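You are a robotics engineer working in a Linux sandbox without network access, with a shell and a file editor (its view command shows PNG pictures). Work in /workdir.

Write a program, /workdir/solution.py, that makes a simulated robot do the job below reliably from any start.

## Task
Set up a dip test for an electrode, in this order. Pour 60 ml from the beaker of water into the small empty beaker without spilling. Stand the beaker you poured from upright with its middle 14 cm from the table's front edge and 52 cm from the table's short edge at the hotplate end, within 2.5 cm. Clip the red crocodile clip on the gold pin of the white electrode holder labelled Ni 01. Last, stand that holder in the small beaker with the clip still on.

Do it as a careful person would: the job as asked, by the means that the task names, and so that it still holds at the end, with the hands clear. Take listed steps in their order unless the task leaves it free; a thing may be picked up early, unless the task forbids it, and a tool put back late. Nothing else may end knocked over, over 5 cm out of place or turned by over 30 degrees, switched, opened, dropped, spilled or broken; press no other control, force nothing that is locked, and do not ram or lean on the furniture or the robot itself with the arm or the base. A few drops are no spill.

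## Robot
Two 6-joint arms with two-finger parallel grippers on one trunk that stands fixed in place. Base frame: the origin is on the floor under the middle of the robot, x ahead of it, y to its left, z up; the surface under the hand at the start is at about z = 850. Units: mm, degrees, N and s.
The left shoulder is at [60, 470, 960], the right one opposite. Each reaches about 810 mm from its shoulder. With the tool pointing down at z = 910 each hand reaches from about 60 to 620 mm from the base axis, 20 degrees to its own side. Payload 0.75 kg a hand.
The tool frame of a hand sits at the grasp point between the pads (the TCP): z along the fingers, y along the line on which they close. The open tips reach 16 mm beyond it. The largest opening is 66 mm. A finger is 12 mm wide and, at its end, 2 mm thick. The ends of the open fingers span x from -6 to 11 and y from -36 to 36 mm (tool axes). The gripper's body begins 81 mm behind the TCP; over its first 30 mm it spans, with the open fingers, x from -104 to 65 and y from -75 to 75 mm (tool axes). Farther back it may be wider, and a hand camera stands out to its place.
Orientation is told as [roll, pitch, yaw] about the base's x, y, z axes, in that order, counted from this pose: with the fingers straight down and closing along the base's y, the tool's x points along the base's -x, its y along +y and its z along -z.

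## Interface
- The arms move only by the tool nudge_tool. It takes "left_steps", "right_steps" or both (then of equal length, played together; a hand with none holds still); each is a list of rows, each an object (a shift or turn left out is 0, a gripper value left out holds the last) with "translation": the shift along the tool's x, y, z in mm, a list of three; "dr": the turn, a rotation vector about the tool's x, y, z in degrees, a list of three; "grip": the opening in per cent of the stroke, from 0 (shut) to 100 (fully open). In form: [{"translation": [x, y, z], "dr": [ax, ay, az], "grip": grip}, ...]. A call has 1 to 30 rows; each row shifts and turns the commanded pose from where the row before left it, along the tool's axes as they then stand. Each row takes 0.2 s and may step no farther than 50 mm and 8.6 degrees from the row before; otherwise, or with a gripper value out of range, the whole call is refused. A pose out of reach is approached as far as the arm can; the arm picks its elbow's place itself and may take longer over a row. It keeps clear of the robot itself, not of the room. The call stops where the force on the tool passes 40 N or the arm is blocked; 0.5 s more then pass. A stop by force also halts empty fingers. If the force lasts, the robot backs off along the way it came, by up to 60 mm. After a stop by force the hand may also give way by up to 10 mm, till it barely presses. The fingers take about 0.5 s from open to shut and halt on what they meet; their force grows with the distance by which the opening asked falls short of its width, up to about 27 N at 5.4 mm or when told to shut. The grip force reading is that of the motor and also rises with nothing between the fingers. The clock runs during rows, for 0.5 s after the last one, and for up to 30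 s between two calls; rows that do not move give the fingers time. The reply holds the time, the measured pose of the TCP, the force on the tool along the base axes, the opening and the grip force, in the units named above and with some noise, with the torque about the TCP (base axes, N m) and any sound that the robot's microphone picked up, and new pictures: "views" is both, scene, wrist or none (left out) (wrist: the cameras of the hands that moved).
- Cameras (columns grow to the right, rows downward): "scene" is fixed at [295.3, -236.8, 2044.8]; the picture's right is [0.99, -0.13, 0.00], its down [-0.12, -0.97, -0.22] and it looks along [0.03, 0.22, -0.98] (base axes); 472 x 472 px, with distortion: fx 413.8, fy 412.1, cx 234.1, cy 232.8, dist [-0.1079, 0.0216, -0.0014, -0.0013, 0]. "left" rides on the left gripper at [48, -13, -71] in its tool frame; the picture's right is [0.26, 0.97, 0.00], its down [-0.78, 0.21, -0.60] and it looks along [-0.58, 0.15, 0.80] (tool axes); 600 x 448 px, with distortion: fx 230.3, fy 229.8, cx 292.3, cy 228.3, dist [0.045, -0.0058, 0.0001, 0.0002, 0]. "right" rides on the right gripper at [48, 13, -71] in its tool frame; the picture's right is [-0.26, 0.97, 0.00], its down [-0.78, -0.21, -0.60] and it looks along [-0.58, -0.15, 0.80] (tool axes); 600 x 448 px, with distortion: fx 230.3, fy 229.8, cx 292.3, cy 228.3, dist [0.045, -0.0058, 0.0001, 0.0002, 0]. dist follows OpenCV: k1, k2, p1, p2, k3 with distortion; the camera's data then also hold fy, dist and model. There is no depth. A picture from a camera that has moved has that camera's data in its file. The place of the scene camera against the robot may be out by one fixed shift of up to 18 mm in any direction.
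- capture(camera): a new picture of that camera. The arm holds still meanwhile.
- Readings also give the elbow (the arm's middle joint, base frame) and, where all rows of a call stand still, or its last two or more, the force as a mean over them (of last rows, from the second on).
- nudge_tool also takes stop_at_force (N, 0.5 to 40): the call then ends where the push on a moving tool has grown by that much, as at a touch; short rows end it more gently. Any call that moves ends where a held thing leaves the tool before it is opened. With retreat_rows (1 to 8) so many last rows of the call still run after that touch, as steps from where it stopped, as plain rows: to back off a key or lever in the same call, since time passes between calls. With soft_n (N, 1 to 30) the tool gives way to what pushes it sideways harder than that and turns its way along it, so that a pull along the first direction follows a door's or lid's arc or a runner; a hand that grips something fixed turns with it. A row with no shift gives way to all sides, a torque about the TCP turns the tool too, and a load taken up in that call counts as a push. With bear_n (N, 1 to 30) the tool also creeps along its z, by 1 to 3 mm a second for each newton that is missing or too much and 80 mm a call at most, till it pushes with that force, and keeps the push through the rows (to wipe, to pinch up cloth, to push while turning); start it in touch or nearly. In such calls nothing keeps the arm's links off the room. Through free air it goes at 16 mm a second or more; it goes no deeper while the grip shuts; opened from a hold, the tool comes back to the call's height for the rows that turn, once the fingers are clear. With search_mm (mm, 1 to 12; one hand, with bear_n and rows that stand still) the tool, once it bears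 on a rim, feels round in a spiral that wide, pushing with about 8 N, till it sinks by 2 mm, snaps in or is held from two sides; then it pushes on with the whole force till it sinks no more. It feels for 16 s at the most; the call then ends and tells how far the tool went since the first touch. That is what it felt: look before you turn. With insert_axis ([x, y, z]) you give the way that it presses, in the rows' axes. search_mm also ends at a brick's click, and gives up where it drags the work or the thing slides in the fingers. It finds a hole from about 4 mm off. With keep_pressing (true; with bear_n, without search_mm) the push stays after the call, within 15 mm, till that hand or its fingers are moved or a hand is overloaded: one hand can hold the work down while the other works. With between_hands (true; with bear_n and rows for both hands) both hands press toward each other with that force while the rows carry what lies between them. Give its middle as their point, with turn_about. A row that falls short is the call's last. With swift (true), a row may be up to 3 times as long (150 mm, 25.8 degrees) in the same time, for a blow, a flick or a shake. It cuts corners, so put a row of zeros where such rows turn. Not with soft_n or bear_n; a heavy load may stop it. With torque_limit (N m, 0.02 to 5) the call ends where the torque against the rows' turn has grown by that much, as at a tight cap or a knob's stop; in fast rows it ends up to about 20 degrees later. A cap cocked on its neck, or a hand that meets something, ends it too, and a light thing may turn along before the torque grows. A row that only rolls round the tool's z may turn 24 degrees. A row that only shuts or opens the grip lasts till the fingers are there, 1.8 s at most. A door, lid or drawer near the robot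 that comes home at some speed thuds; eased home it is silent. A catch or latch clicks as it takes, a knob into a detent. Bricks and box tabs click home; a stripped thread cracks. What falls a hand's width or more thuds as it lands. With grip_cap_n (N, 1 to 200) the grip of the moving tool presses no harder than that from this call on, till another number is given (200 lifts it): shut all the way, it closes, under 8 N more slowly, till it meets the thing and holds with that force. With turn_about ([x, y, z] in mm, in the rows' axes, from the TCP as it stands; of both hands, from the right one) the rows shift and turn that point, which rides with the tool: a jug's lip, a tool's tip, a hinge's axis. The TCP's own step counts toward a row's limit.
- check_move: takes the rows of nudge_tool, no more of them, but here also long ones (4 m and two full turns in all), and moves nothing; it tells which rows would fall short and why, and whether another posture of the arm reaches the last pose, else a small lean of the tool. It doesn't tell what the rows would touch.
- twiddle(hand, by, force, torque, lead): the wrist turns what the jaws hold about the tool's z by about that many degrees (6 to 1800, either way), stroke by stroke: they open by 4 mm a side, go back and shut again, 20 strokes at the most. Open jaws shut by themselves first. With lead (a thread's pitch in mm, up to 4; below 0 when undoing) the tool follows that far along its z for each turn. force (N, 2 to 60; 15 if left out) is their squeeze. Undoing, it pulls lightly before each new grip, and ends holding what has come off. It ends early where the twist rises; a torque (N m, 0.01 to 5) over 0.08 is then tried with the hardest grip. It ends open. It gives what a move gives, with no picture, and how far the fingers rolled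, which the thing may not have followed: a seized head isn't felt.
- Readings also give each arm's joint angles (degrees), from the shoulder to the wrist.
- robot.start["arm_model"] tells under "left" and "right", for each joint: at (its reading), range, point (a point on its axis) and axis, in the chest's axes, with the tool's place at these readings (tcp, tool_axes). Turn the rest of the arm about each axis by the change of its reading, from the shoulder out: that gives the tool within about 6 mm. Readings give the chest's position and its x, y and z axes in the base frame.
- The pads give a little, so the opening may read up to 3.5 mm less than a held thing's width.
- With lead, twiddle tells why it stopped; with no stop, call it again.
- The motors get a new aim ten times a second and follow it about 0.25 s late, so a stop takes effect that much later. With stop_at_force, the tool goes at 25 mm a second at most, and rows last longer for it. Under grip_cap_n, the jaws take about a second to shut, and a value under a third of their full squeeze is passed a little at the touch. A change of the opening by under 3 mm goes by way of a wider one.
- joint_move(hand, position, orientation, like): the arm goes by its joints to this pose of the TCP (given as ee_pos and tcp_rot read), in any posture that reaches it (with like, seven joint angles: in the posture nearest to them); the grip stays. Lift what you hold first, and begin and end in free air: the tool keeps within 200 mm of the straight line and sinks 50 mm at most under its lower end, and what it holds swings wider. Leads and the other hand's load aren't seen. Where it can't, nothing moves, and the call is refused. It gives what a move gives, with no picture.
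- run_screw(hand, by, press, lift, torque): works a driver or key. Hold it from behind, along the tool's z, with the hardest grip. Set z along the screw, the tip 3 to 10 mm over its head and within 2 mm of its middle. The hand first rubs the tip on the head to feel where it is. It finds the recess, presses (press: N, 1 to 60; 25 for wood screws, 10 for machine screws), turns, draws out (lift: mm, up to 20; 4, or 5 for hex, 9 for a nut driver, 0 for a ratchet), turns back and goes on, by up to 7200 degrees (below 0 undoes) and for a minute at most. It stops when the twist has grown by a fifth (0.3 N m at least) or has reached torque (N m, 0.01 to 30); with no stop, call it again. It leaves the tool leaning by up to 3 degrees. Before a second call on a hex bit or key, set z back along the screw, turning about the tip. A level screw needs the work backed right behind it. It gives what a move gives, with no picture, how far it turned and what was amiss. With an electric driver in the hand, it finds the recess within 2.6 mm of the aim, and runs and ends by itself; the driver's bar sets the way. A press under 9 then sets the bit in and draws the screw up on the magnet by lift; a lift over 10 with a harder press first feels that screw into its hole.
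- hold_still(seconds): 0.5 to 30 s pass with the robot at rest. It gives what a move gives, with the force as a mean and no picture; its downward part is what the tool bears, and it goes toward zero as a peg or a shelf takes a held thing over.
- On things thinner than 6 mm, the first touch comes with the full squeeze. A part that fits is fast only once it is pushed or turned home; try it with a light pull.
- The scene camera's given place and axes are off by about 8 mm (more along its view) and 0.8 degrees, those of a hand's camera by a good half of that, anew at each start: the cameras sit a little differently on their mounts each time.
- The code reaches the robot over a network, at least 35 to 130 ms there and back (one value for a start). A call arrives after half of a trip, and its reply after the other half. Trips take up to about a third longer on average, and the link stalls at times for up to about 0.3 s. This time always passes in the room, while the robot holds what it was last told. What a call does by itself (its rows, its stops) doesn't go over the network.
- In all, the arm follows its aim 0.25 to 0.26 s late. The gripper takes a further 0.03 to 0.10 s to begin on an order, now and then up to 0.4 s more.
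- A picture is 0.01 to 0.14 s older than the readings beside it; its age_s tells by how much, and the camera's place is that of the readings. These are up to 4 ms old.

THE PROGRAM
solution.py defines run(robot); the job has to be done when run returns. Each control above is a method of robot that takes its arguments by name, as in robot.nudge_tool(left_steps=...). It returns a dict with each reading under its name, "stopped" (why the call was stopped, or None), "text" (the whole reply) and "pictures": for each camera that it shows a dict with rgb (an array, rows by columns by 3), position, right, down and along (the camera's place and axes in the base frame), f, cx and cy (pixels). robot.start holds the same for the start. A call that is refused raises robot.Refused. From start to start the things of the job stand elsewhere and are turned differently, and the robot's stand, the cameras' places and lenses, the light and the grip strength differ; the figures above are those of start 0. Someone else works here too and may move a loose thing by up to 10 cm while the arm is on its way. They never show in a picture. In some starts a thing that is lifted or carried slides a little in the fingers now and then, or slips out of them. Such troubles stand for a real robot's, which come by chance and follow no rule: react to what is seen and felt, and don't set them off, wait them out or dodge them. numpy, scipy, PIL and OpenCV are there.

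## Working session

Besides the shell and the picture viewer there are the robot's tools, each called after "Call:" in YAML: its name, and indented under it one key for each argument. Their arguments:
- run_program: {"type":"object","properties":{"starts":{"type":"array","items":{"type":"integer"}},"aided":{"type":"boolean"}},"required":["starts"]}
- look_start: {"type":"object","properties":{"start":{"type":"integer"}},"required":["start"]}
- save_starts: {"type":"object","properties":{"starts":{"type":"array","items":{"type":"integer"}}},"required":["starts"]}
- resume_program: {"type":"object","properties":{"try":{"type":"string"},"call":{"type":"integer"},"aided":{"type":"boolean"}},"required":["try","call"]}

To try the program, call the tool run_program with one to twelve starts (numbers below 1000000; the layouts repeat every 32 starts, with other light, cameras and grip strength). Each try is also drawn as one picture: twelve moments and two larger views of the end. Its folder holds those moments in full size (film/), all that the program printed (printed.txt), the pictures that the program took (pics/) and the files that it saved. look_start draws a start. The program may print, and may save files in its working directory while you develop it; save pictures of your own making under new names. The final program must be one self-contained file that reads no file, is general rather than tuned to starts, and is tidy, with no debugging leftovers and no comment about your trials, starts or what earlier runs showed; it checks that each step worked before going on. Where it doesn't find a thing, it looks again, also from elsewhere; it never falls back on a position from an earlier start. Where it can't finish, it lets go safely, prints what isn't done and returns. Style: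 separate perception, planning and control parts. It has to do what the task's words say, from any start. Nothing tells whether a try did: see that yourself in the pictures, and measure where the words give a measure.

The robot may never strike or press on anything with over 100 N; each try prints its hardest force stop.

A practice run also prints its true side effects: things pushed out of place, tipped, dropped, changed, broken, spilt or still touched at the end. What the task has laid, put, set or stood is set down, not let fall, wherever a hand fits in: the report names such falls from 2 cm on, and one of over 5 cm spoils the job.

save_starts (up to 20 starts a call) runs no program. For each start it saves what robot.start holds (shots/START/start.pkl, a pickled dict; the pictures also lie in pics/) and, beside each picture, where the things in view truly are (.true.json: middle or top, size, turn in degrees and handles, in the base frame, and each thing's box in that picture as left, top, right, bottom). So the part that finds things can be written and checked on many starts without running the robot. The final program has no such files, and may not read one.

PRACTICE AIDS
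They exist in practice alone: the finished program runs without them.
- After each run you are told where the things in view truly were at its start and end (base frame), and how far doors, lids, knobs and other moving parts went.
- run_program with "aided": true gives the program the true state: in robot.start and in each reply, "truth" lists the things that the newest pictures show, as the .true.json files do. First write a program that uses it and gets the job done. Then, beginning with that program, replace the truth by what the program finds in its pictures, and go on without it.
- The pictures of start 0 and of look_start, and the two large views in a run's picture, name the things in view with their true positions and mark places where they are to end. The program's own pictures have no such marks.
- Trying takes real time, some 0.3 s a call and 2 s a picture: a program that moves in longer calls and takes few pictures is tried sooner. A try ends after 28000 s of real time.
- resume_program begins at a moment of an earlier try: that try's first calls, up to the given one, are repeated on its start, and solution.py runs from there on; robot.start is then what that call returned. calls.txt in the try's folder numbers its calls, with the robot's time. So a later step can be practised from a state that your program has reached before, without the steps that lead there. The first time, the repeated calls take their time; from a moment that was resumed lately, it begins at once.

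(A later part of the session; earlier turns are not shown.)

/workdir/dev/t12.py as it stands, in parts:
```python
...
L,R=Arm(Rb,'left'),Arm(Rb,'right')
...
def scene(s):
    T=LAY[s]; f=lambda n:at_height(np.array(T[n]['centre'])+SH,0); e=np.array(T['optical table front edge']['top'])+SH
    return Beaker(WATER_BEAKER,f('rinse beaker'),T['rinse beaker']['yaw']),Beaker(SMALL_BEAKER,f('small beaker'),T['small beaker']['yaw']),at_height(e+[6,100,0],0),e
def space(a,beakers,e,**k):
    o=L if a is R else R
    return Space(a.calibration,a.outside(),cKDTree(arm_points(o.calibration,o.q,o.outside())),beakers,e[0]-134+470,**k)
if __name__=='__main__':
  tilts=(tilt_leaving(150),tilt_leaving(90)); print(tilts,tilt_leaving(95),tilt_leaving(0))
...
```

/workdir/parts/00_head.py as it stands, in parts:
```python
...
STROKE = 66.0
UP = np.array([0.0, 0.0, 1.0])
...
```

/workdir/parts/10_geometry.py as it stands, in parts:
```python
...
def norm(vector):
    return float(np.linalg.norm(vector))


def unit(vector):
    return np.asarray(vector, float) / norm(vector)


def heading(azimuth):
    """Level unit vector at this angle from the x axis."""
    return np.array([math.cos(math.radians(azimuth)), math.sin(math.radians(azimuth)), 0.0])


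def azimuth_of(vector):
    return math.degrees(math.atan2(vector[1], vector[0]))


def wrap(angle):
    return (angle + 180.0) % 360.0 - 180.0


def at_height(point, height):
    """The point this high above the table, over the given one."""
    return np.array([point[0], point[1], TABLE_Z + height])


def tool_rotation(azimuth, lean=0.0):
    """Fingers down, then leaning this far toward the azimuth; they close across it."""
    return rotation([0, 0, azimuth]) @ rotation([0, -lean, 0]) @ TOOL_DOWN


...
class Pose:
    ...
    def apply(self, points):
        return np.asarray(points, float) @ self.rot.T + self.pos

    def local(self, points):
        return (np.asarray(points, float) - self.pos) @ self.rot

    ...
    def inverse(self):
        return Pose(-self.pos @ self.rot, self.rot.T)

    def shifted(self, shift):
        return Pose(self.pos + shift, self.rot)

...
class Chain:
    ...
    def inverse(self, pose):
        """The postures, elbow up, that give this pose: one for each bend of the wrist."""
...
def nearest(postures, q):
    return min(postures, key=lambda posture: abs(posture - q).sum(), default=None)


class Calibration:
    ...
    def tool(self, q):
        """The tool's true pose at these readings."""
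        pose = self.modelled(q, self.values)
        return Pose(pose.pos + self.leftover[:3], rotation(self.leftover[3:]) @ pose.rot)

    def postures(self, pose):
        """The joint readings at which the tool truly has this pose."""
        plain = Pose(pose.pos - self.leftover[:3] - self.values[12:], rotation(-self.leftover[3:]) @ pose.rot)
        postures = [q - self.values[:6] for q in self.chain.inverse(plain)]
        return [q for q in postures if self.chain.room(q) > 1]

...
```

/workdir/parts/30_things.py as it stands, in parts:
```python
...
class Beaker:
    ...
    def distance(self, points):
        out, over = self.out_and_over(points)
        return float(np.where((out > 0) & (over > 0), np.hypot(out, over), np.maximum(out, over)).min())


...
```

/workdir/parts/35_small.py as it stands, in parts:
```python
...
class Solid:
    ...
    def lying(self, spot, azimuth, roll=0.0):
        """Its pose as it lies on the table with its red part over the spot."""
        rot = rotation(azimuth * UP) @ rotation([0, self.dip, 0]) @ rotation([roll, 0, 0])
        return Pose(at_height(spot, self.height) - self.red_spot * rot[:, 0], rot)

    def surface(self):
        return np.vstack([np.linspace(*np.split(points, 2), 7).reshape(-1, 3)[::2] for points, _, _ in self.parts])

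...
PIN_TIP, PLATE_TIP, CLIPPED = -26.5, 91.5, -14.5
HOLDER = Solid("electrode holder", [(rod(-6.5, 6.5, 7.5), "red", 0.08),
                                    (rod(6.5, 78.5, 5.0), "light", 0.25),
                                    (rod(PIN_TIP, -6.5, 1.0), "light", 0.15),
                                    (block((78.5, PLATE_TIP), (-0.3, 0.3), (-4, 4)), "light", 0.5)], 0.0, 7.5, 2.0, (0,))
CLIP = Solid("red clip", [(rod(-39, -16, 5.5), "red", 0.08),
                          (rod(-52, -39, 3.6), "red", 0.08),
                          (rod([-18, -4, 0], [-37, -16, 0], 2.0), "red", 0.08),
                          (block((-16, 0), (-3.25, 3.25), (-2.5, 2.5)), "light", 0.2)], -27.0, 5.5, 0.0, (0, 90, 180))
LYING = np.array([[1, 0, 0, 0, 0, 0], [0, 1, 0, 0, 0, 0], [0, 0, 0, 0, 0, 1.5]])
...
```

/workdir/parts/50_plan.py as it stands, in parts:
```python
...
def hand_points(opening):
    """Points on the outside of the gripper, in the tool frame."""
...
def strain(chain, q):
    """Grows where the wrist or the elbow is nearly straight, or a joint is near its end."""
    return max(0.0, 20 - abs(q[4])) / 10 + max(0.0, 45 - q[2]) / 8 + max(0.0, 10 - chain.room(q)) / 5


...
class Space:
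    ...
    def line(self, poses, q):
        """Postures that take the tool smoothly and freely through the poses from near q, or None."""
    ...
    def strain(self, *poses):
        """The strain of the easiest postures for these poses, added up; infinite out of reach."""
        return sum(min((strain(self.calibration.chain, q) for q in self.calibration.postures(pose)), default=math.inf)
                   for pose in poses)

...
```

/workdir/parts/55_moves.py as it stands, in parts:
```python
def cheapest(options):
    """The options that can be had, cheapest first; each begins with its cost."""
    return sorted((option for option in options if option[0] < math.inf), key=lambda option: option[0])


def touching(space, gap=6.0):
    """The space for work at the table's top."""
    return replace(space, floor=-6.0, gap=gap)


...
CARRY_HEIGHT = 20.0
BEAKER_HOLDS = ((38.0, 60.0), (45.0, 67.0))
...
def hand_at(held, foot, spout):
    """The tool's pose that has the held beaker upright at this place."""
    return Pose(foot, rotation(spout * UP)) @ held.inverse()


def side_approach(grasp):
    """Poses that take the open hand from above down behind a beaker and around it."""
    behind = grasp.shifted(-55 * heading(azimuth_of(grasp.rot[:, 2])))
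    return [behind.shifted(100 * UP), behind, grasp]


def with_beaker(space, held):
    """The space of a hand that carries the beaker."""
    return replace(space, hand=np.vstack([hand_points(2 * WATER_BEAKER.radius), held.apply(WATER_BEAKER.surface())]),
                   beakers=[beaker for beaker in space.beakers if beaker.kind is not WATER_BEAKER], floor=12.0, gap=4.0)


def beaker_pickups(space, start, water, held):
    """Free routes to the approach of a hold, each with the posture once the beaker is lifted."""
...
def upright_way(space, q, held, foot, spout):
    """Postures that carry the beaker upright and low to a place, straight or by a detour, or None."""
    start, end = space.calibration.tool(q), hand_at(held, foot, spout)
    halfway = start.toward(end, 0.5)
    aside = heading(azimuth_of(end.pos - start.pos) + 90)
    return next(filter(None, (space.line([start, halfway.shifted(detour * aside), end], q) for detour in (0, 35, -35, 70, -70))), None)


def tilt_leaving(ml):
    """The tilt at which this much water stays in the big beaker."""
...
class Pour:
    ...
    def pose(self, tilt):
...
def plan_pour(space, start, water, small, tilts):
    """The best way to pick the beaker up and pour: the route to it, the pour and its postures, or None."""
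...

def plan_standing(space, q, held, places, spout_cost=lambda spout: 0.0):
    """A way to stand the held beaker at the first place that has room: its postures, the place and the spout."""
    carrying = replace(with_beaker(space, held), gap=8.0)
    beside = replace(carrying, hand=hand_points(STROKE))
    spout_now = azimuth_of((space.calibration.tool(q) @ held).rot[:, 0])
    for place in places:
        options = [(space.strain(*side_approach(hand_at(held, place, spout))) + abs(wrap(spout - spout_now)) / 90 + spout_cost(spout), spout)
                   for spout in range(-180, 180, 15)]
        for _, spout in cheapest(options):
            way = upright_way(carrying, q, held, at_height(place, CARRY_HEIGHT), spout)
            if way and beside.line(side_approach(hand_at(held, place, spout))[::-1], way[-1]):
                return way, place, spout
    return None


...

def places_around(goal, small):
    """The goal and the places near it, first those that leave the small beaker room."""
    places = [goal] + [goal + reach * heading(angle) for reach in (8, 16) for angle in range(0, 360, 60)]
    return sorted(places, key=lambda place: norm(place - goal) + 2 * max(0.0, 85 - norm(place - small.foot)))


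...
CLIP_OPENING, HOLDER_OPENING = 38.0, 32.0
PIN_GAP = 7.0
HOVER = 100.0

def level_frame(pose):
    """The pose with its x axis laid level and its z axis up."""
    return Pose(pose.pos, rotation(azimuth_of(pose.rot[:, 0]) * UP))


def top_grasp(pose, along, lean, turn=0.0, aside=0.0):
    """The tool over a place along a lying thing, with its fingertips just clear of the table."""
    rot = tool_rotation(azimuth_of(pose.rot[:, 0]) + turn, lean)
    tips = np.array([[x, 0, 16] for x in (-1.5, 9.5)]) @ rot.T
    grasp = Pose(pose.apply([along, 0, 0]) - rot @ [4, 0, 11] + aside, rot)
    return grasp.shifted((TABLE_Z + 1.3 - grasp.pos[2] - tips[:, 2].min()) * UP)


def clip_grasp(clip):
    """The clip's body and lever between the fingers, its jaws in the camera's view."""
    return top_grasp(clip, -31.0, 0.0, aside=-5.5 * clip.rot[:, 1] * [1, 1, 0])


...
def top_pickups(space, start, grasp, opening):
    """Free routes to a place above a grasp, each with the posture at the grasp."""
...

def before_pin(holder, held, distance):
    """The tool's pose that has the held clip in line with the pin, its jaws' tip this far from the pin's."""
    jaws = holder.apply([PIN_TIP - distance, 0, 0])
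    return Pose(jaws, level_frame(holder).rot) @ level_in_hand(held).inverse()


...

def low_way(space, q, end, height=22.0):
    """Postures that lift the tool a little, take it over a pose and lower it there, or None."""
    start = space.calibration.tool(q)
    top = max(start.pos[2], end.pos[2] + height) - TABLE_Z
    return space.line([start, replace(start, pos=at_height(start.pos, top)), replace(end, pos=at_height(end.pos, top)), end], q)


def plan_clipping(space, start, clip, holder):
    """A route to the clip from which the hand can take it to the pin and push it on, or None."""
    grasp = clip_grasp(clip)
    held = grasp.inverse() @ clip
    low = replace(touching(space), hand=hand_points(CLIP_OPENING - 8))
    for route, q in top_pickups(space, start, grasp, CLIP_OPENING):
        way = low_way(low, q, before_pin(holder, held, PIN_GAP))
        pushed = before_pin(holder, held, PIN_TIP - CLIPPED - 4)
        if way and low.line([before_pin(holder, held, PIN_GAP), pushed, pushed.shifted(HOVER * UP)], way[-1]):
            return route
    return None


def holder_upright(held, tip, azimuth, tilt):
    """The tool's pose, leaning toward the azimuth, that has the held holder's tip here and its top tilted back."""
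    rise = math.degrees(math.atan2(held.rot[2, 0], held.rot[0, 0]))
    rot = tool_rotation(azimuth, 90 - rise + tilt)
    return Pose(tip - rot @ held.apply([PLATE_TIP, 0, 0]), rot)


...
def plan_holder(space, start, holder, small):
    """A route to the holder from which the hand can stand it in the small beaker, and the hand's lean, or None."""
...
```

```bash
cd /workdir && python - <<'E'
s=open('parts/55_moves.py').read()
a=s.index('def plan_standing'); b=s.index('def places_around')
s=s[:a]+'''def standing_way(space, q, held, place, spout):
    """Postures that carry the beaker over a place where the hand can then let it go, or None."""
    carrying = replace(with_beaker(space, held), gap=8.0)
    way = upright_way(carrying, q, held, at_height(place, CARRY_HEIGHT), spout)
    leaving = side_approach(hand_at(held, place, spout))[::-1]
    return way if way and replace(carrying, hand=hand_points(STROKE)).line(leaving, way[-1]) else None


def plan_standing(space, q, held, places, spouts):
    """A way to stand the held beaker at the first place that has room: its postures, the place and the spout."""
    spout_now = azimuth_of((space.calibration.tool(q) @ held).rot[:, 0])
    for place in places:
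        options = [(space.strain(*side_approach(hand_at(held, place, spout))) + abs(wrap(spout - spout_now)) / 90, spout)
                   for spout in spouts]
        for _, spout in cheapest(options):
            way = standing_way(space, q, held, place, spout)
            if way:
                return way, place, spout
    return None


def plan_move(space, start, water, places, spouts):
    """A way to pick the beaker up and stand it anew: the route to it, the hold, the place and the spout, or None."""
    holds = [Pose(height * UP, tool_rotation(aside, lean)).inverse() for height, lean in BEAKER_HOLDS for aside in range(-180, 180, 15)]
    for _, held in cheapest((space.strain(*side_approach(water.pose @ held.inverse())), held) for held in holds):
        for route, lifted in beaker_pickups(space, start, water, held):
            standing = plan_standing(space, lifted, held, places, spouts)
            if standing:
                return route, held, *standing[1:]
    return None


def plan_turn(space, start, water, small, goal, tilts):
    """A move of the beaker after which a pour can be planned; failing that, one that brings that nearer."""
    best = azimuth_of(goal - space.calibration.chain.shoulder) - 30
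    moves = []
    for place in (water.foot, places_around(goal, small)[0]):
        for spout in best + np.array([0, -45, 45, -75, 75, -105, 105, -135]):
            move = plan_move(space, start, water, [place], [spout])
            turned = replace(water, foot=place, spout=spout)
            if move and plan_pour(replace(space, beakers=[turned, small]), start, turned, small, tilts):
                return move
            moves += [move] if move else []
    return min(moves, key=lambda move: abs(wrap(move[3] - best)), default=None)


'''+s[b:]
a=s.index('def level_frame'); b=s.index('def top_grasp')
s=s[:a]+s[b:]
s=s.replace('''def clip_grasp(clip):
    """The clip's body and lever between the fingers, its jaws in the camera's view."""
    return top_grasp(clip, -31.0, 0.0, aside''','''def clip_grasp(clip, lean):
    """The clip's body and lever between the fingers, its jaws in the camera's view."""
    return top_grasp(clip, -31.0, lean, aside''')
a=s.index('def before_pin'); b=s.index('def low_way')
s=s[:a]+'''def without_roll(held):
    """A held thing's pose in the hand, turned about its length so that its y axis goes with the hand's."""
    along = held.rot[:, 0]
    up = unit(np.cross(along, [0, -np.sign(along[0]), 0]))
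    return Pose(held.pos, np.column_stack([along, np.cross(up, along), up]))


def before_pin(holder, held, distance):
    """The tool's pose that has the held clip in line with the pin, its jaws' tip this far from the pin's."""
    return Pose(holder.apply([PIN_TIP - distance, 0, 0]), holder.rot) @ without_roll(held).inverse()


'''+s[b:]
a=s.index('def plan_clipping'); b=s.index('def holder_upright')
s=s[:a]+'''def plan_clipping(space, start, clip, holder):
    """A route to the clip from which the hand can take it to the pin and push it on, and the hand's lean, or None."""
    low = replace(touching(space), hand=hand_points(CLIP_OPENING - 8))
    for _, lean in cheapest((space.strain(clip_grasp(clip, lean).shifted(HOVER * UP)) + abs(lean - 10) / 20, lean) for lean in (10, 20, 30, 0)):
        held = clip_grasp(clip, lean).inverse() @ clip
        ready, pushed = before_pin(holder, held, PIN_GAP), before_pin(holder, held, PIN_TIP - CLIPPED - 4)
        for route, q in top_pickups(space, start, clip_grasp(clip, lean), CLIP_OPENING):
            way = low_way(low, q, ready)
            if way and low.line([ready, pushed, pushed.shifted(HOVER * UP)], way[-1]):
                return route, lean
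    return None


'''+s[b:]
s+='''

def plan_room(space, start, holder, clip, small, suits):
    """A way to draw the holder from the small beaker to a place that suits: the route, the grasp and the shift, or None."""
    away = azimuth_of(holder.apply([30, 0, 0]) - small.foot)
    grasps = [top_grasp(holder, along, lean, turn) for along in (30, 0, 65) for lean in (0, 25, -25) for turn in (0, 180)]
    for shift in [distance * heading(away + angle) for distance in (30, 50, 70) for angle in (0, -40, 40, -80, 80)]:
        swept = np.vstack([holder.shifted(share * shift).apply(HOLDER.surface()) for share in (0.25, 0.5, 0.75, 1)])
        if clip is not None and cKDTree(swept).query(clip.apply(CLIP.surface()))[0].min() < 12:
            continue
        if small.distance(swept) < 0 or not suits(holder.shifted(shift)):
            continue
        for grasp in grasps:
            for route, q in top_pickups(space, start, grasp, HOLDER_OPENING):
                leaving = [grasp, grasp.shifted(shift), grasp.shifted(shift + HOVER * UP)]
                if replace(touching(space), hand=hand_points(HOLDER_OPENING)).line(leaving, q):
                    return route, grasp, shift
    return None
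'''
open('parts/55_moves.py','w').write(s)
s=open('parts/35_small.py').read()
s=s.replace("(0, 90, 180))","(0, -90, 180))")
open('parts/35_small.py','w').write(s)
E
cat > dev/t13.py <<'E'
exec(open('dev/t12.py').read().split("if __name__")[0])
tilts=(tilt_leaving(150),tilt_leaving(90)); rng=np.random.default_rng(int(sys.argv[1])); MOVE=len(sys.argv)>2
for s in list(range(int(sys.argv[1])%2,32,2))*(3 if MOVE else 1):
    water,small,goal,e=scene(s); t0=time.time(); txt=''
    holder=HOLDER.lying(e+[66-32.5,-170,0],0); clip=CLIP.lying(e+[146-5.5,-251-1,0],90)
    while MOVE:
        s2=replace(small,foot=small.foot+rng.uniform(50,100)*heading(rng.uniform(0,360))); w2=water
        if rng.random()<.3: s2,w2=small,replace(water,foot=water.foot+rng.uniform(50,100)*heading(rng.uniform(0,360)))
        if norm(s2.foot-w2.foot)>85 and s2.distance(holder.apply(HOLDER.surface()))>15 and s2.distance(clip.apply(CLIP.surface()))>15 and min(s2.foot[0],w2.foot[0])>e[0]-134+50 and norm(s2.foot-goal)>70: small,water=s2,w2; break
    for k in range(3):
        sp=space(L,[water,small],e,floor=95)
        P=plan_pour(sp,L.q,water,small,tilts)
        if P: break
        T=plan_turn(sp,L.q,water,small,goal,tilts)
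        if T is None: txt+=' NOTURN'; break
        txt+=' turn %d->%d moved %d'%(water.spout,T[3],norm(T[2]-water.foot)); water=replace(water,spout=T[3],foot=T[2])
    if P is None: txt+=' NO POUR %s %s'%(water.foot,small.foot)
    else:
        route,pour,way=P; hi=pour.held.inverse(); way=np.array(way)
        q0=nearest(L.calibration.postures(pour.pose(0)),way[-20])
        S=plan_standing(sp,q0,pour.held,places_around(goal,small),range(-180,180,15))
        txt+=' aside %d dir %d stand %s'%(-azimuth_of(hi.rot[:,2]),pour.direction,S and len(S[0]))
    t1=time.time()
    sp=space(R,[replace(water,foot=goal),small],e,floor=85)
    C=plan_clipping(sp,R.q,clip,holder); H=plan_holder(sp,R.q,holder,small); M=''
    if not(C and H):
        M=plan_room(sp,R.q,holder,clip,small,lambda h:plan_clipping(sp,R.q,clip,h) and plan_holder(sp,R.q,h,small)); M='NO ROOM %s'%small.foot if M is None else ('room',M[2][:2],holder.local(M[1].pos))
    if not MOVE or 'NO' in txt+str(M) or 'None' in txt: print(s,'%.1fs'%(t1-t0),txt,'| %.1fs'%(time.time()-t1),(small.foot-holder.pos)[:2],'clip',C and C[1],'holder',H and H[1],M)
E
(python dev/t13.py 0 > /tmp/a.txt & python dev/t13.py 1 > /tmp/b.txt; wait); cat /tmp/a.txt /tmp/b.txt | sort -n | sed 's/array//g'; echo moved;  (python dev/t13.py 0 m > /tmp/a.txt & python dev/t13.py 1 m > /tmp/b.txt; wait); cat /tmp/a.txt /tmp/b.txt | sort -n | sed 's/array//g'
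```

```text
0 0.4s  aside -29 dir -105 stand 13 | 0.1s [ 63.5 132. ] clip 10 holder 33 
1 0.6s  aside -29 dir -90 stand 5 | 0.1s [  2.5 186. ] clip 30 holder 33 
2 1.1s  aside 44 dir -45 stand 9 | 0.1s [-17.5 154. ] clip 10 holder 33 
3 1.5s  aside 0 dir 15 stand 19 | 0.1s [-15.5 116. ] clip 10 holder 33 
4 0.6s  aside -44 dir -135 stand 15 | 3.3s [-35.5  71. ] clip None holder None NO ROOM [385.5  19.2 850. ]
5 0.7s  aside 29 dir 15 stand 19 | 0.1s [24.5 99. ] clip 10 holder 33 
6 0.4s  aside -59 dir -135 stand 19 | 0.1s [62.5 57. ] clip 20 holder 33 
7 0.7s  aside -14 dir -90 stand 9 | 0.1s [ 16.5 111. ] clip 10 holder 33 
8 0.2s  aside -44 dir -150 stand 21 | 0.1s [62.5 69. ] clip 10 holder 33 
9 0.8s  aside 29 dir 30 stand 15 | 0.1s [ 28.5 174. ] clip 10 holder 33 
10 12.4s  turn 96->6 moved 75 aside 15 dir 0 stand 19 | 0.1s [-91.5 156. ] clip 30 holder 33 
11 8.2s  turn 115->-121 moved 132 aside -44 dir -120 stand 9 | 0.1s [  4.5 154. ] clip 10 holder 33 
12 0.3s  aside 59 dir 45 stand 19 | 0.1s [ 43.5 134. ] clip 10 holder 33 
13 0.5s  aside 44 dir 30 stand 23 | 0.5s [ 1.5 70. ] clip 10 holder None ('room', ([ 11.31, -27.79]), ([68.58,  0.  , 12.2 ]))
14 0.5s  aside 59 dir -45 stand 7 | 0.1s [ 23.5 162. ] clip 10 holder 33 
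15 3.3s  turn 118->-121 moved 0 aside -44 dir -120 stand 5 | 0.1s [-48.5 170. ] clip 10 holder 33 
16 0.5s  aside 45 dir -15 stand 15 | 0.1s [ 18.5 100. ] clip 30 holder 33 
17 2.6s  turn 95->-121 moved 0 aside -44 dir -120 stand 13 | 0.1s [ 34.5 106. ] clip 10 holder 33 
18 0.8s  aside 29 dir 0 stand 13 | 0.1s [-18.5 164. ] clip 10 holder 33 
19 0.9s  aside 45 dir -45 stand 13 | 0.1s [-37.5 108. ] clip 30 holder 33 
20 0.3s  aside -59 dir -135 stand 19 | 0.1s [57.5 64. ] clip 30 holder 33 
21 0.7s  aside -44 dir -150 stand 13 | 0.1s [-15.5 126. ] clip 10 holder 33 
22 0.6s  aside -44 dir -135 stand 15 | 0.1s [ 16.5 110. ] clip 30 holder 33 
23 0.2s  aside -59 dir -180 stand 15 | 0.1s [-84.5 115. ] clip 10 holder 33 
24 2.9s  turn 154->-117 moved 0 aside -29 dir -120 stand 7 | 0.1s [-26.5 171. ] clip 10 holder 33 
25 0.2s  aside -45 dir -150 stand 19 | 0.1s [ 64.5 113. ] clip 10 holder 33 
26 0.5s  aside -29 dir -150 stand 7 | 0.1s [-86.5 171. ] clip 20 holder 33 
27 0.7s  aside 44 dir 30 stand 15 | 0.1s [  0.5 175. ] clip 10 holder 33 
28 0.4s  aside -44 dir -135 stand 15 | 0.1s [ 54.5 122. ] clip 20 holder 33 
29 0.9s  aside -44 dir -60 stand 7 | 0.1s [ 40.5 158. ] clip 10 holder 33 
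30 0.8s  aside -59 dir -105 stand 9 | 0.1s [-50.5 115. ] clip 10 holder 33 
31 0.8s  aside 44 dir 30 stand 23 | 0.1s [27.5 64. ] clip 10 holder 33 
moved
3 0.9s  aside 44 dir 30 stand 25 | 3.9s [17.88 53.15] clip 10 holder None NO ROOM [388.88 -48.65 850.  ]
4 0.6s  aside -44 dir -135 stand 15 | 3.3s [-35.5  71. ] clip None holder None NO ROOM [385.5  19.2 850. ]
6 33.7s  turn -134->-72 moved 0 turn -72->-72 moved 0 turn -72->-72 moved 0 NO POUR [560.5 109.2 850. ] [626.94 -70.49 850.  ] | 0.1s [155.94  81.31] clip 20 holder 33 
22 0.6s  aside -44 dir -135 stand 15 | 3.0s [-48.   66.8] clip None holder None NO ROOM [423. -35. 850.]
23 0.2s  aside -59 dir -150 stand 19 | 2.3s [-69.28  17.6 ] clip None holder None NO ROOM [ 351.72 -134.2   850.  ]
```

```bash
cd /workdir && ls -la . parts dev && wc -l parts/*.py && cat parts/00_head.py parts/10_geometry.py
```

```text
.:
total 80
drwxr-xr-x 10 agent agent  4096 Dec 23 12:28 .
drwxr-xr-x 22 root  root   4096 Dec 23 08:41 ..
drwxr-xr-x  2 agent agent  4096 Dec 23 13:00 dev
drwxr-xr-x  3 agent agent  4096 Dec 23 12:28 old
drwxr-xr-x  2 agent agent  4096 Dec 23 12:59 parts
drwxr-xr-x  2 agent agent  4096 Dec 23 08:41 pics
drwxr-xr-x 35 agent agent  4096 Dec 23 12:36 runs
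drwxr-xr-x 42 agent agent  4096 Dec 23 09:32 shots
-rw-r--r--  1 agent agent 38851 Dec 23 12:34 solution.py
drwxr-xr-x  3 agent agent  4096 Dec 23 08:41 start0
drwxr-xr-x  2 agent agent  4096 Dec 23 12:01 view

dev:
total 208
drwxr-xr-x  2 agent agent  4096 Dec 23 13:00 .
drwxr-xr-x 10 agent agent  4096 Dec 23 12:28 ..
-rw-r--r--  1 agent agent 57248 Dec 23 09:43 cal.pkl
-rw-r--r--  1 agent agent   420 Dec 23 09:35 crop.py
-rw-r--r--  1 agent agent  1978 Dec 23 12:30 dev_common.py
-rw-r--r--  1 agent agent   822 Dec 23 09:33 e1.py
-rw-r--r--  1 agent agent  2570 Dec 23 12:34 e10.py
-rw-r--r--  1 agent agent  1514 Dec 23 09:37 e2.py
-rw-r--r--  1 agent agent   331 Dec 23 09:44 e3.py
-rw-r--r--  1 agent agent  1556 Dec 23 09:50 e4.py
-rw-r--r--  1 agent agent  3124 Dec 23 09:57 e5.py
-rw-r--r--  1 agent agent  3205 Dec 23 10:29 e6.py
-rw-r--r--  1 agent agent  2558 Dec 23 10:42 e7.py
-rw-r--r--  1 agent agent  1959 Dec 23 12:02 e8.py
-rw-r--r--  1 agent agent  3966 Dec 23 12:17 e9.py
-rw-r--r--  1 agent agent  2522 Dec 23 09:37 kin.py
-rw-r--r--  1 agent agent   844 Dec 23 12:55 layouts.py
-rw-r--r--  1 agent agent  1840 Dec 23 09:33 lib0.py
-rw-r--r--  1 agent agent   585 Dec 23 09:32 ls.py
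-rw-r--r--  1 agent agent  1493 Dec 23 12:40 mkset.py
-rw-r--r--  1 agent agent   799 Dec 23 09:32 mont.py
-rw-r--r--  1 agent agent   897 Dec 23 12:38 moves.py
-rw-r--r--  1 agent agent   570 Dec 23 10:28 sv.py
-rw-r--r--  1 agent agent   759 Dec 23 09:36 t1.py
-rw-r--r--  1 agent agent   417 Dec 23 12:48 t10.py
-rw-r--r--  1 agent agent  1587 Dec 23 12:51 t11.py
-rw-r--r--  1 agent agent  1915 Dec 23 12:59 t12.py
-rw-r--r--  1 agent agent  2147 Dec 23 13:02 t13.py
-rw-r--r--  1 agent agent   717 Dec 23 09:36 t2.py
-rw-r--r--  1 agent agent   886 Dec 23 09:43 t3.py
-rw-r--r--  1 agent agent  2324 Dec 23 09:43 t4.py
-rw-r--r--  1 agent agent  3706 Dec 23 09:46 t5.py
-rw-r--r--  1 agent agent  1252 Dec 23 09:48 t6.py
-rw-r--r--  1 agent agent  1101 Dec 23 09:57 t7.py
-rw-r--r--  1 agent agent  1549 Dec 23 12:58 t8.py
-rw-r--r--  1 agent agent   974 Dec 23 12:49 t9.py
-rw-r--r--  1 agent agent  2122 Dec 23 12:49 util.py
-rw-r--r--  1 agent agent  7208 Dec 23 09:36 vis.py

parts:
total 96
drwxr-xr-x  2 agent agent  4096 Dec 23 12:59 .
drwxr-xr-x 10 agent agent  4096 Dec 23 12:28 ..
-rw-r--r--  1 agent agent  1019 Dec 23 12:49 00_head.py
-rw-r--r--  1 agent agent  8710 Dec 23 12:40 10_geometry.py
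-rw-r--r--  1 agent agent 12478 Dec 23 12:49 20_view.py
-rw-r--r--  1 agent agent  3270 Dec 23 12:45 25_fit.py
-rw-r--r--  1 agent agent  6975 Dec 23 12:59 30_things.py
-rw-r--r--  1 agent agent  4508 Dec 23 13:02 35_small.py
-rw-r--r--  1 agent agent  5874 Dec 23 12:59 50_plan.py
-rw-r--r--  1 agent agent 15111 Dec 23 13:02 55_moves.py
-rw-r--r--  1 agent agent  8481 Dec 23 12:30 60_arm.py
   32 parts/00_head.py
  209 parts/10_geometry.py
  236 parts/20_view.py
   72 parts/25_fit.py
  154 parts/30_things.py
   90 parts/35_small.py
  120 parts/50_plan.py
  314 parts/55_moves.py
  180 parts/60_arm.py
 1407 total
"""Set up a dip test for an electrode with two arms.

The left hand pours the water and stands the beaker at its place; the right hand
watches the water level, clips the lead on the holder and stands the holder in
the small beaker. The arms' readings are only roughly true, so each hand is
calibrated against the table's hole lattice and against its own fingertips.

Lengths are in mm and angles in degrees. Places are told in the table frame: the
base frame, shifted by less than a hole pitch so that the holes lie on its lattice.
"""
import math
from dataclasses import dataclass, replace

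import cv2
import numpy as np
from scipy import ndimage
from scipy.optimize import least_squares
from scipy.spatial import ConvexHull, cKDTree
from scipy.spatial.transform import Rotation

TABLE_Z = 850.0
HOLE_PITCH = 25.0
BARE_DEPTH = 470.0
EQUIPMENT_HEIGHT = 200.0
STROKE = 66.0
UP = np.array([0.0, 0.0, 1.0])
TOOL_DOWN = np.diag([-1.0, 1.0, -1.0])


class Failure(Exception):
    """A step of the job could not be done."""


# ================================================================= geometry

def rotation(vector):
    """Rotation matrix of a rotation vector in degrees."""
    return cv2.Rodrigues(np.radians(np.asarray(vector, float)))[0]


def rotation_vector(matrix):
    return Rotation.from_matrix(matrix).as_rotvec(degrees=True)


def from_rpy(rpy):
    return Rotation.from_euler("xyz", rpy, degrees=True).as_matrix() @ TOOL_DOWN


def to_rpy(matrix):
    return Rotation.from_matrix(matrix @ TOOL_DOWN).as_euler("xyz", degrees=True)


def norm(vector):
    return float(np.linalg.norm(vector))


def unit(vector):
    return np.asarray(vector, float) / norm(vector)


def heading(azimuth):
    """Level unit vector at this angle from the x axis."""
    return np.array([math.cos(math.radians(azimuth)), math.sin(math.radians(azimuth)), 0.0])


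def azimuth_of(vector):
    return math.degrees(math.atan2(vector[1], vector[0]))


def wrap(angle):
    return (angle + 180.0) % 360.0 - 180.0


def at_height(point, height):
    """The point this high above the table, over the given one."""
    return np.array([point[0], point[1], TABLE_Z + height])


def tool_rotation(azimuth, lean=0.0):
    """Fingers down, then leaning this far toward the azimuth; they close across it."""
    return rotation([0, 0, azimuth]) @ rotation([0, -lean, 0]) @ TOOL_DOWN


@dataclass
class Pose:
    pos: np.ndarray
    rot: np.ndarray

    def apply(self, points):
        return np.asarray(points, float) @ self.rot.T + self.pos

    def local(self, points):
        return (np.asarray(points, float) - self.pos) @ self.rot

    def __matmul__(self, other):
        return Pose(self.apply(other.pos), self.rot @ other.rot)

    def inverse(self):
        return Pose(-self.pos @ self.rot, self.rot.T)

    def shifted(self, shift):
        return Pose(self.pos + shift, self.rot)

    def turned(self, vector, about):
        turn = rotation(vector)
        return Pose(about + turn @ (self.pos - about), turn @ self.rot)

    def toward(self, other, share):
        turn = rotation_vector(other.rot @ self.rot.T)
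        return Pose(self.pos + share * (other.pos - self.pos), rotation(share * turn) @ self.rot)

    def gap(self, other):
        """Distance and angle to another pose."""
        return norm(other.pos - self.pos), norm(rotation_vector(other.rot @ self.rot.T))


def whole_steps(shift):
    """The step of the hole lattice that is nearest to a shift."""
    return np.append(np.round(np.asarray(shift)[:2] / HOLE_PITCH) * HOLE_PITCH, 0.0)


class Chain:
    """Kinematics of one arm as its motors read it, in the base frame."""

    def __init__(self, start, side):
        model = start["arm_model"][side]
        self.used = [i for i, axis in enumerate(model["axis"]) if norm(axis) > 0.5]
        self.range = np.array(model["range"])[self.used]
        _, shoulder, elbow, _, wrist, _ = np.array(model["point"])[self.used]
        sense = round(model["axis"][0][2])
        swing, rise = np.array(model["at"])[self.used[:2]] * [sense, 1]
        self.upper = rotation([0, -rise, 0]) @ rotation([0, 0, -swing]) @ (elbow - shoulder) * [1, 0, 1]
        self.forearm, self.hand = norm(wrist - elbow), norm(model["tcp"] - wrist)
        self.shoulder = shoulder + start["chest position"]
        self.senses = np.array([sense, 1, 1, sense, 1, sense])

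    def links(self, q):
        """The tool's pose, and a point and the axis of each joint."""
        axes = np.eye(3)[[2, 1, 1, 2, 1, 2]] * self.senses[:, None]
        points = np.array([0 * UP, 0 * UP, self.upper, self.forearm * UP, 0 * UP, 0 * UP])
        rot, point = np.eye(3), self.shoulder
        for i, angle in enumerate(q):
            turn = rotation(axes[i] * angle)
            point = points[i] = point + rot @ points[i]
            axes[i], rot = rot @ axes[i], rot @ turn
        return Pose(point + self.hand * rot[:, 2], rot), points, axes

    def forward(self, q):
        return self.links(q)[0]

    def inverse(self, pose):
        """The postures, elbow up, that give this pose: one for each bend of the wrist."""
        wrist = pose.pos - self.hand * pose.rot[:, 2] - self.shoulder
        span, upper = norm(wrist), norm(self.upper)
        if not 60 < span < upper + self.forearm:
            return []
        line = math.degrees(math.acos(wrist[2] / span))
        below = math.degrees(math.acos((span ** 2 + upper ** 2 - self.forearm ** 2) / (2 * span * upper)))
        beyond = math.degrees(math.acos((span ** 2 + self.forearm ** 2 - upper ** 2) / (2 * span * self.forearm)))
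        swing, rise = azimuth_of(wrist), line - below - azimuth_of(self.upper[::-2])
        rest = rotation([0, -line - beyond, 0]) @ rotation([0, 0, -swing]) @ pose.rot
        bend = math.degrees(math.acos(np.clip(rest[2, 2], -1, 1)))
        return [self.senses * [swing, rise, line + beyond - rise, azimuth_of(way * rest[:, 2]),
                               way * bend, azimuth_of(way * rest[2] * [-1, 1, 1])] for way in (1, -1)]

    def room(self, q):
        """How far the posture stays within the joints' ranges."""
        return min((q - self.range[:, 0]).min(), (self.range[:, 1] - q).min())


def nearest(postures, q):
    return min(postures, key=lambda posture: abs(posture - q).sum(), default=None)


class Calibration:
    """How a hand truly lies for given readings: joint offsets, camera mount and table shift."""

    SPREAD = np.array([0.7, 0.5, 0.6, 2.2, 1.4, 2.6, 5, 5, 5, 0.3, 0.3, 0.3, 6, 6, 4])

    def __init__(self, chain, mount):
        self.chain, self.nominal_mount = chain, mount
        self.values, self.expected, self.spread = np.zeros(15), np.zeros(15), self.SPREAD.copy()
        self.sightings = []
        self.base_shift, self.leftover = np.zeros(3), np.zeros(6)

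    def mount(self, values=None):
        values = self.values if values is None else values
        return Pose(self.nominal_mount.pos + values[6:9], rotation(values[9:12]) @ self.nominal_mount.rot)

    def modelled(self, q, values):
        return self.chain.forward(q + values[:6]).shifted(values[12:])

    def tool(self, q):
        """The tool's true pose at these readings."""
        pose = self.modelled(q, self.values)
        return Pose(pose.pos + self.leftover[:3], rotation(self.leftover[3:]) @ pose.rot)

    def postures(self, pose):
        """The joint readings at which the tool truly has this pose."""
        plain = Pose(pose.pos - self.leftover[:3] - self.values[12:], rotation(-self.leftover[3:]) @ pose.rot)
        postures = [q - self.values[:6] for q in self.chain.inverse(plain)]
        return [q for q in postures if self.chain.room(q) > 1]

    def misfit(self, q, camera, values):
        seen, modelled = camera @ self.mount(values).inverse(), self.modelled(q, values)
        return np.concatenate([seen.pos - modelled.pos, rotation_vector(seen.rot @ modelled.rot.T)])

    def begin(self, mount_shift, sightings):
        """Fit readings to camera poses that are each known only up to whole lattice steps.

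        The TCP lies near where it is read, which settles the steps. Returns the settled poses."""
        self.values[6:9], self.spread[6:9] = mount_shift, 0.1
        offsets = np.array([self.misfit(q, camera, self.values)[:3] for q, camera in sightings])
        phase = np.angle(np.exp(2j * np.pi * offsets[:, :2] / HOLE_PITCH).sum(0))
        shift = np.append(phase * HOLE_PITCH / (2 * np.pi), 0.0)
        self.sightings = [(q, camera.shifted(whole_steps(shift - offset))) for (q, camera), offset in zip(sightings, offsets)]
        self.values[12:] = self.base_shift = shift
        self.expected = self.values.copy()
        self.refit()
        return [camera for _, camera in self.sightings]

    def add(self, q, camera, lasting=True):
        """Take in a true camera pose; with a load in the hand it only corrects the present posture."""
        if lasting:
            self.sightings = self.sightings[:8] + self.sightings[8:][-7:] + [(q, camera)]
            self.refit()
        self.leftover = self.misfit(q, camera, self.values)

    def shift_table(self, shift):
        self.values[12:] += shift
        self.expected[12:] += shift
        self.base_shift = self.base_shift + shift
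        self.sightings = [(q, camera.shifted(shift)) for q, camera in self.sightings]

    def refit(self):
        def residuals(values):
            misfits = np.array([self.misfit(q, camera, values) for q, camera in self.sightings])
            return np.concatenate([(misfits / [0.7, 0.7, 0.9, 0.15, 0.15, 0.15]).ravel(),
                                   (values - self.expected) / self.spread])

        self.values = least_squares(residuals, self.values, x_scale=self.spread, max_nfev=4).x
```

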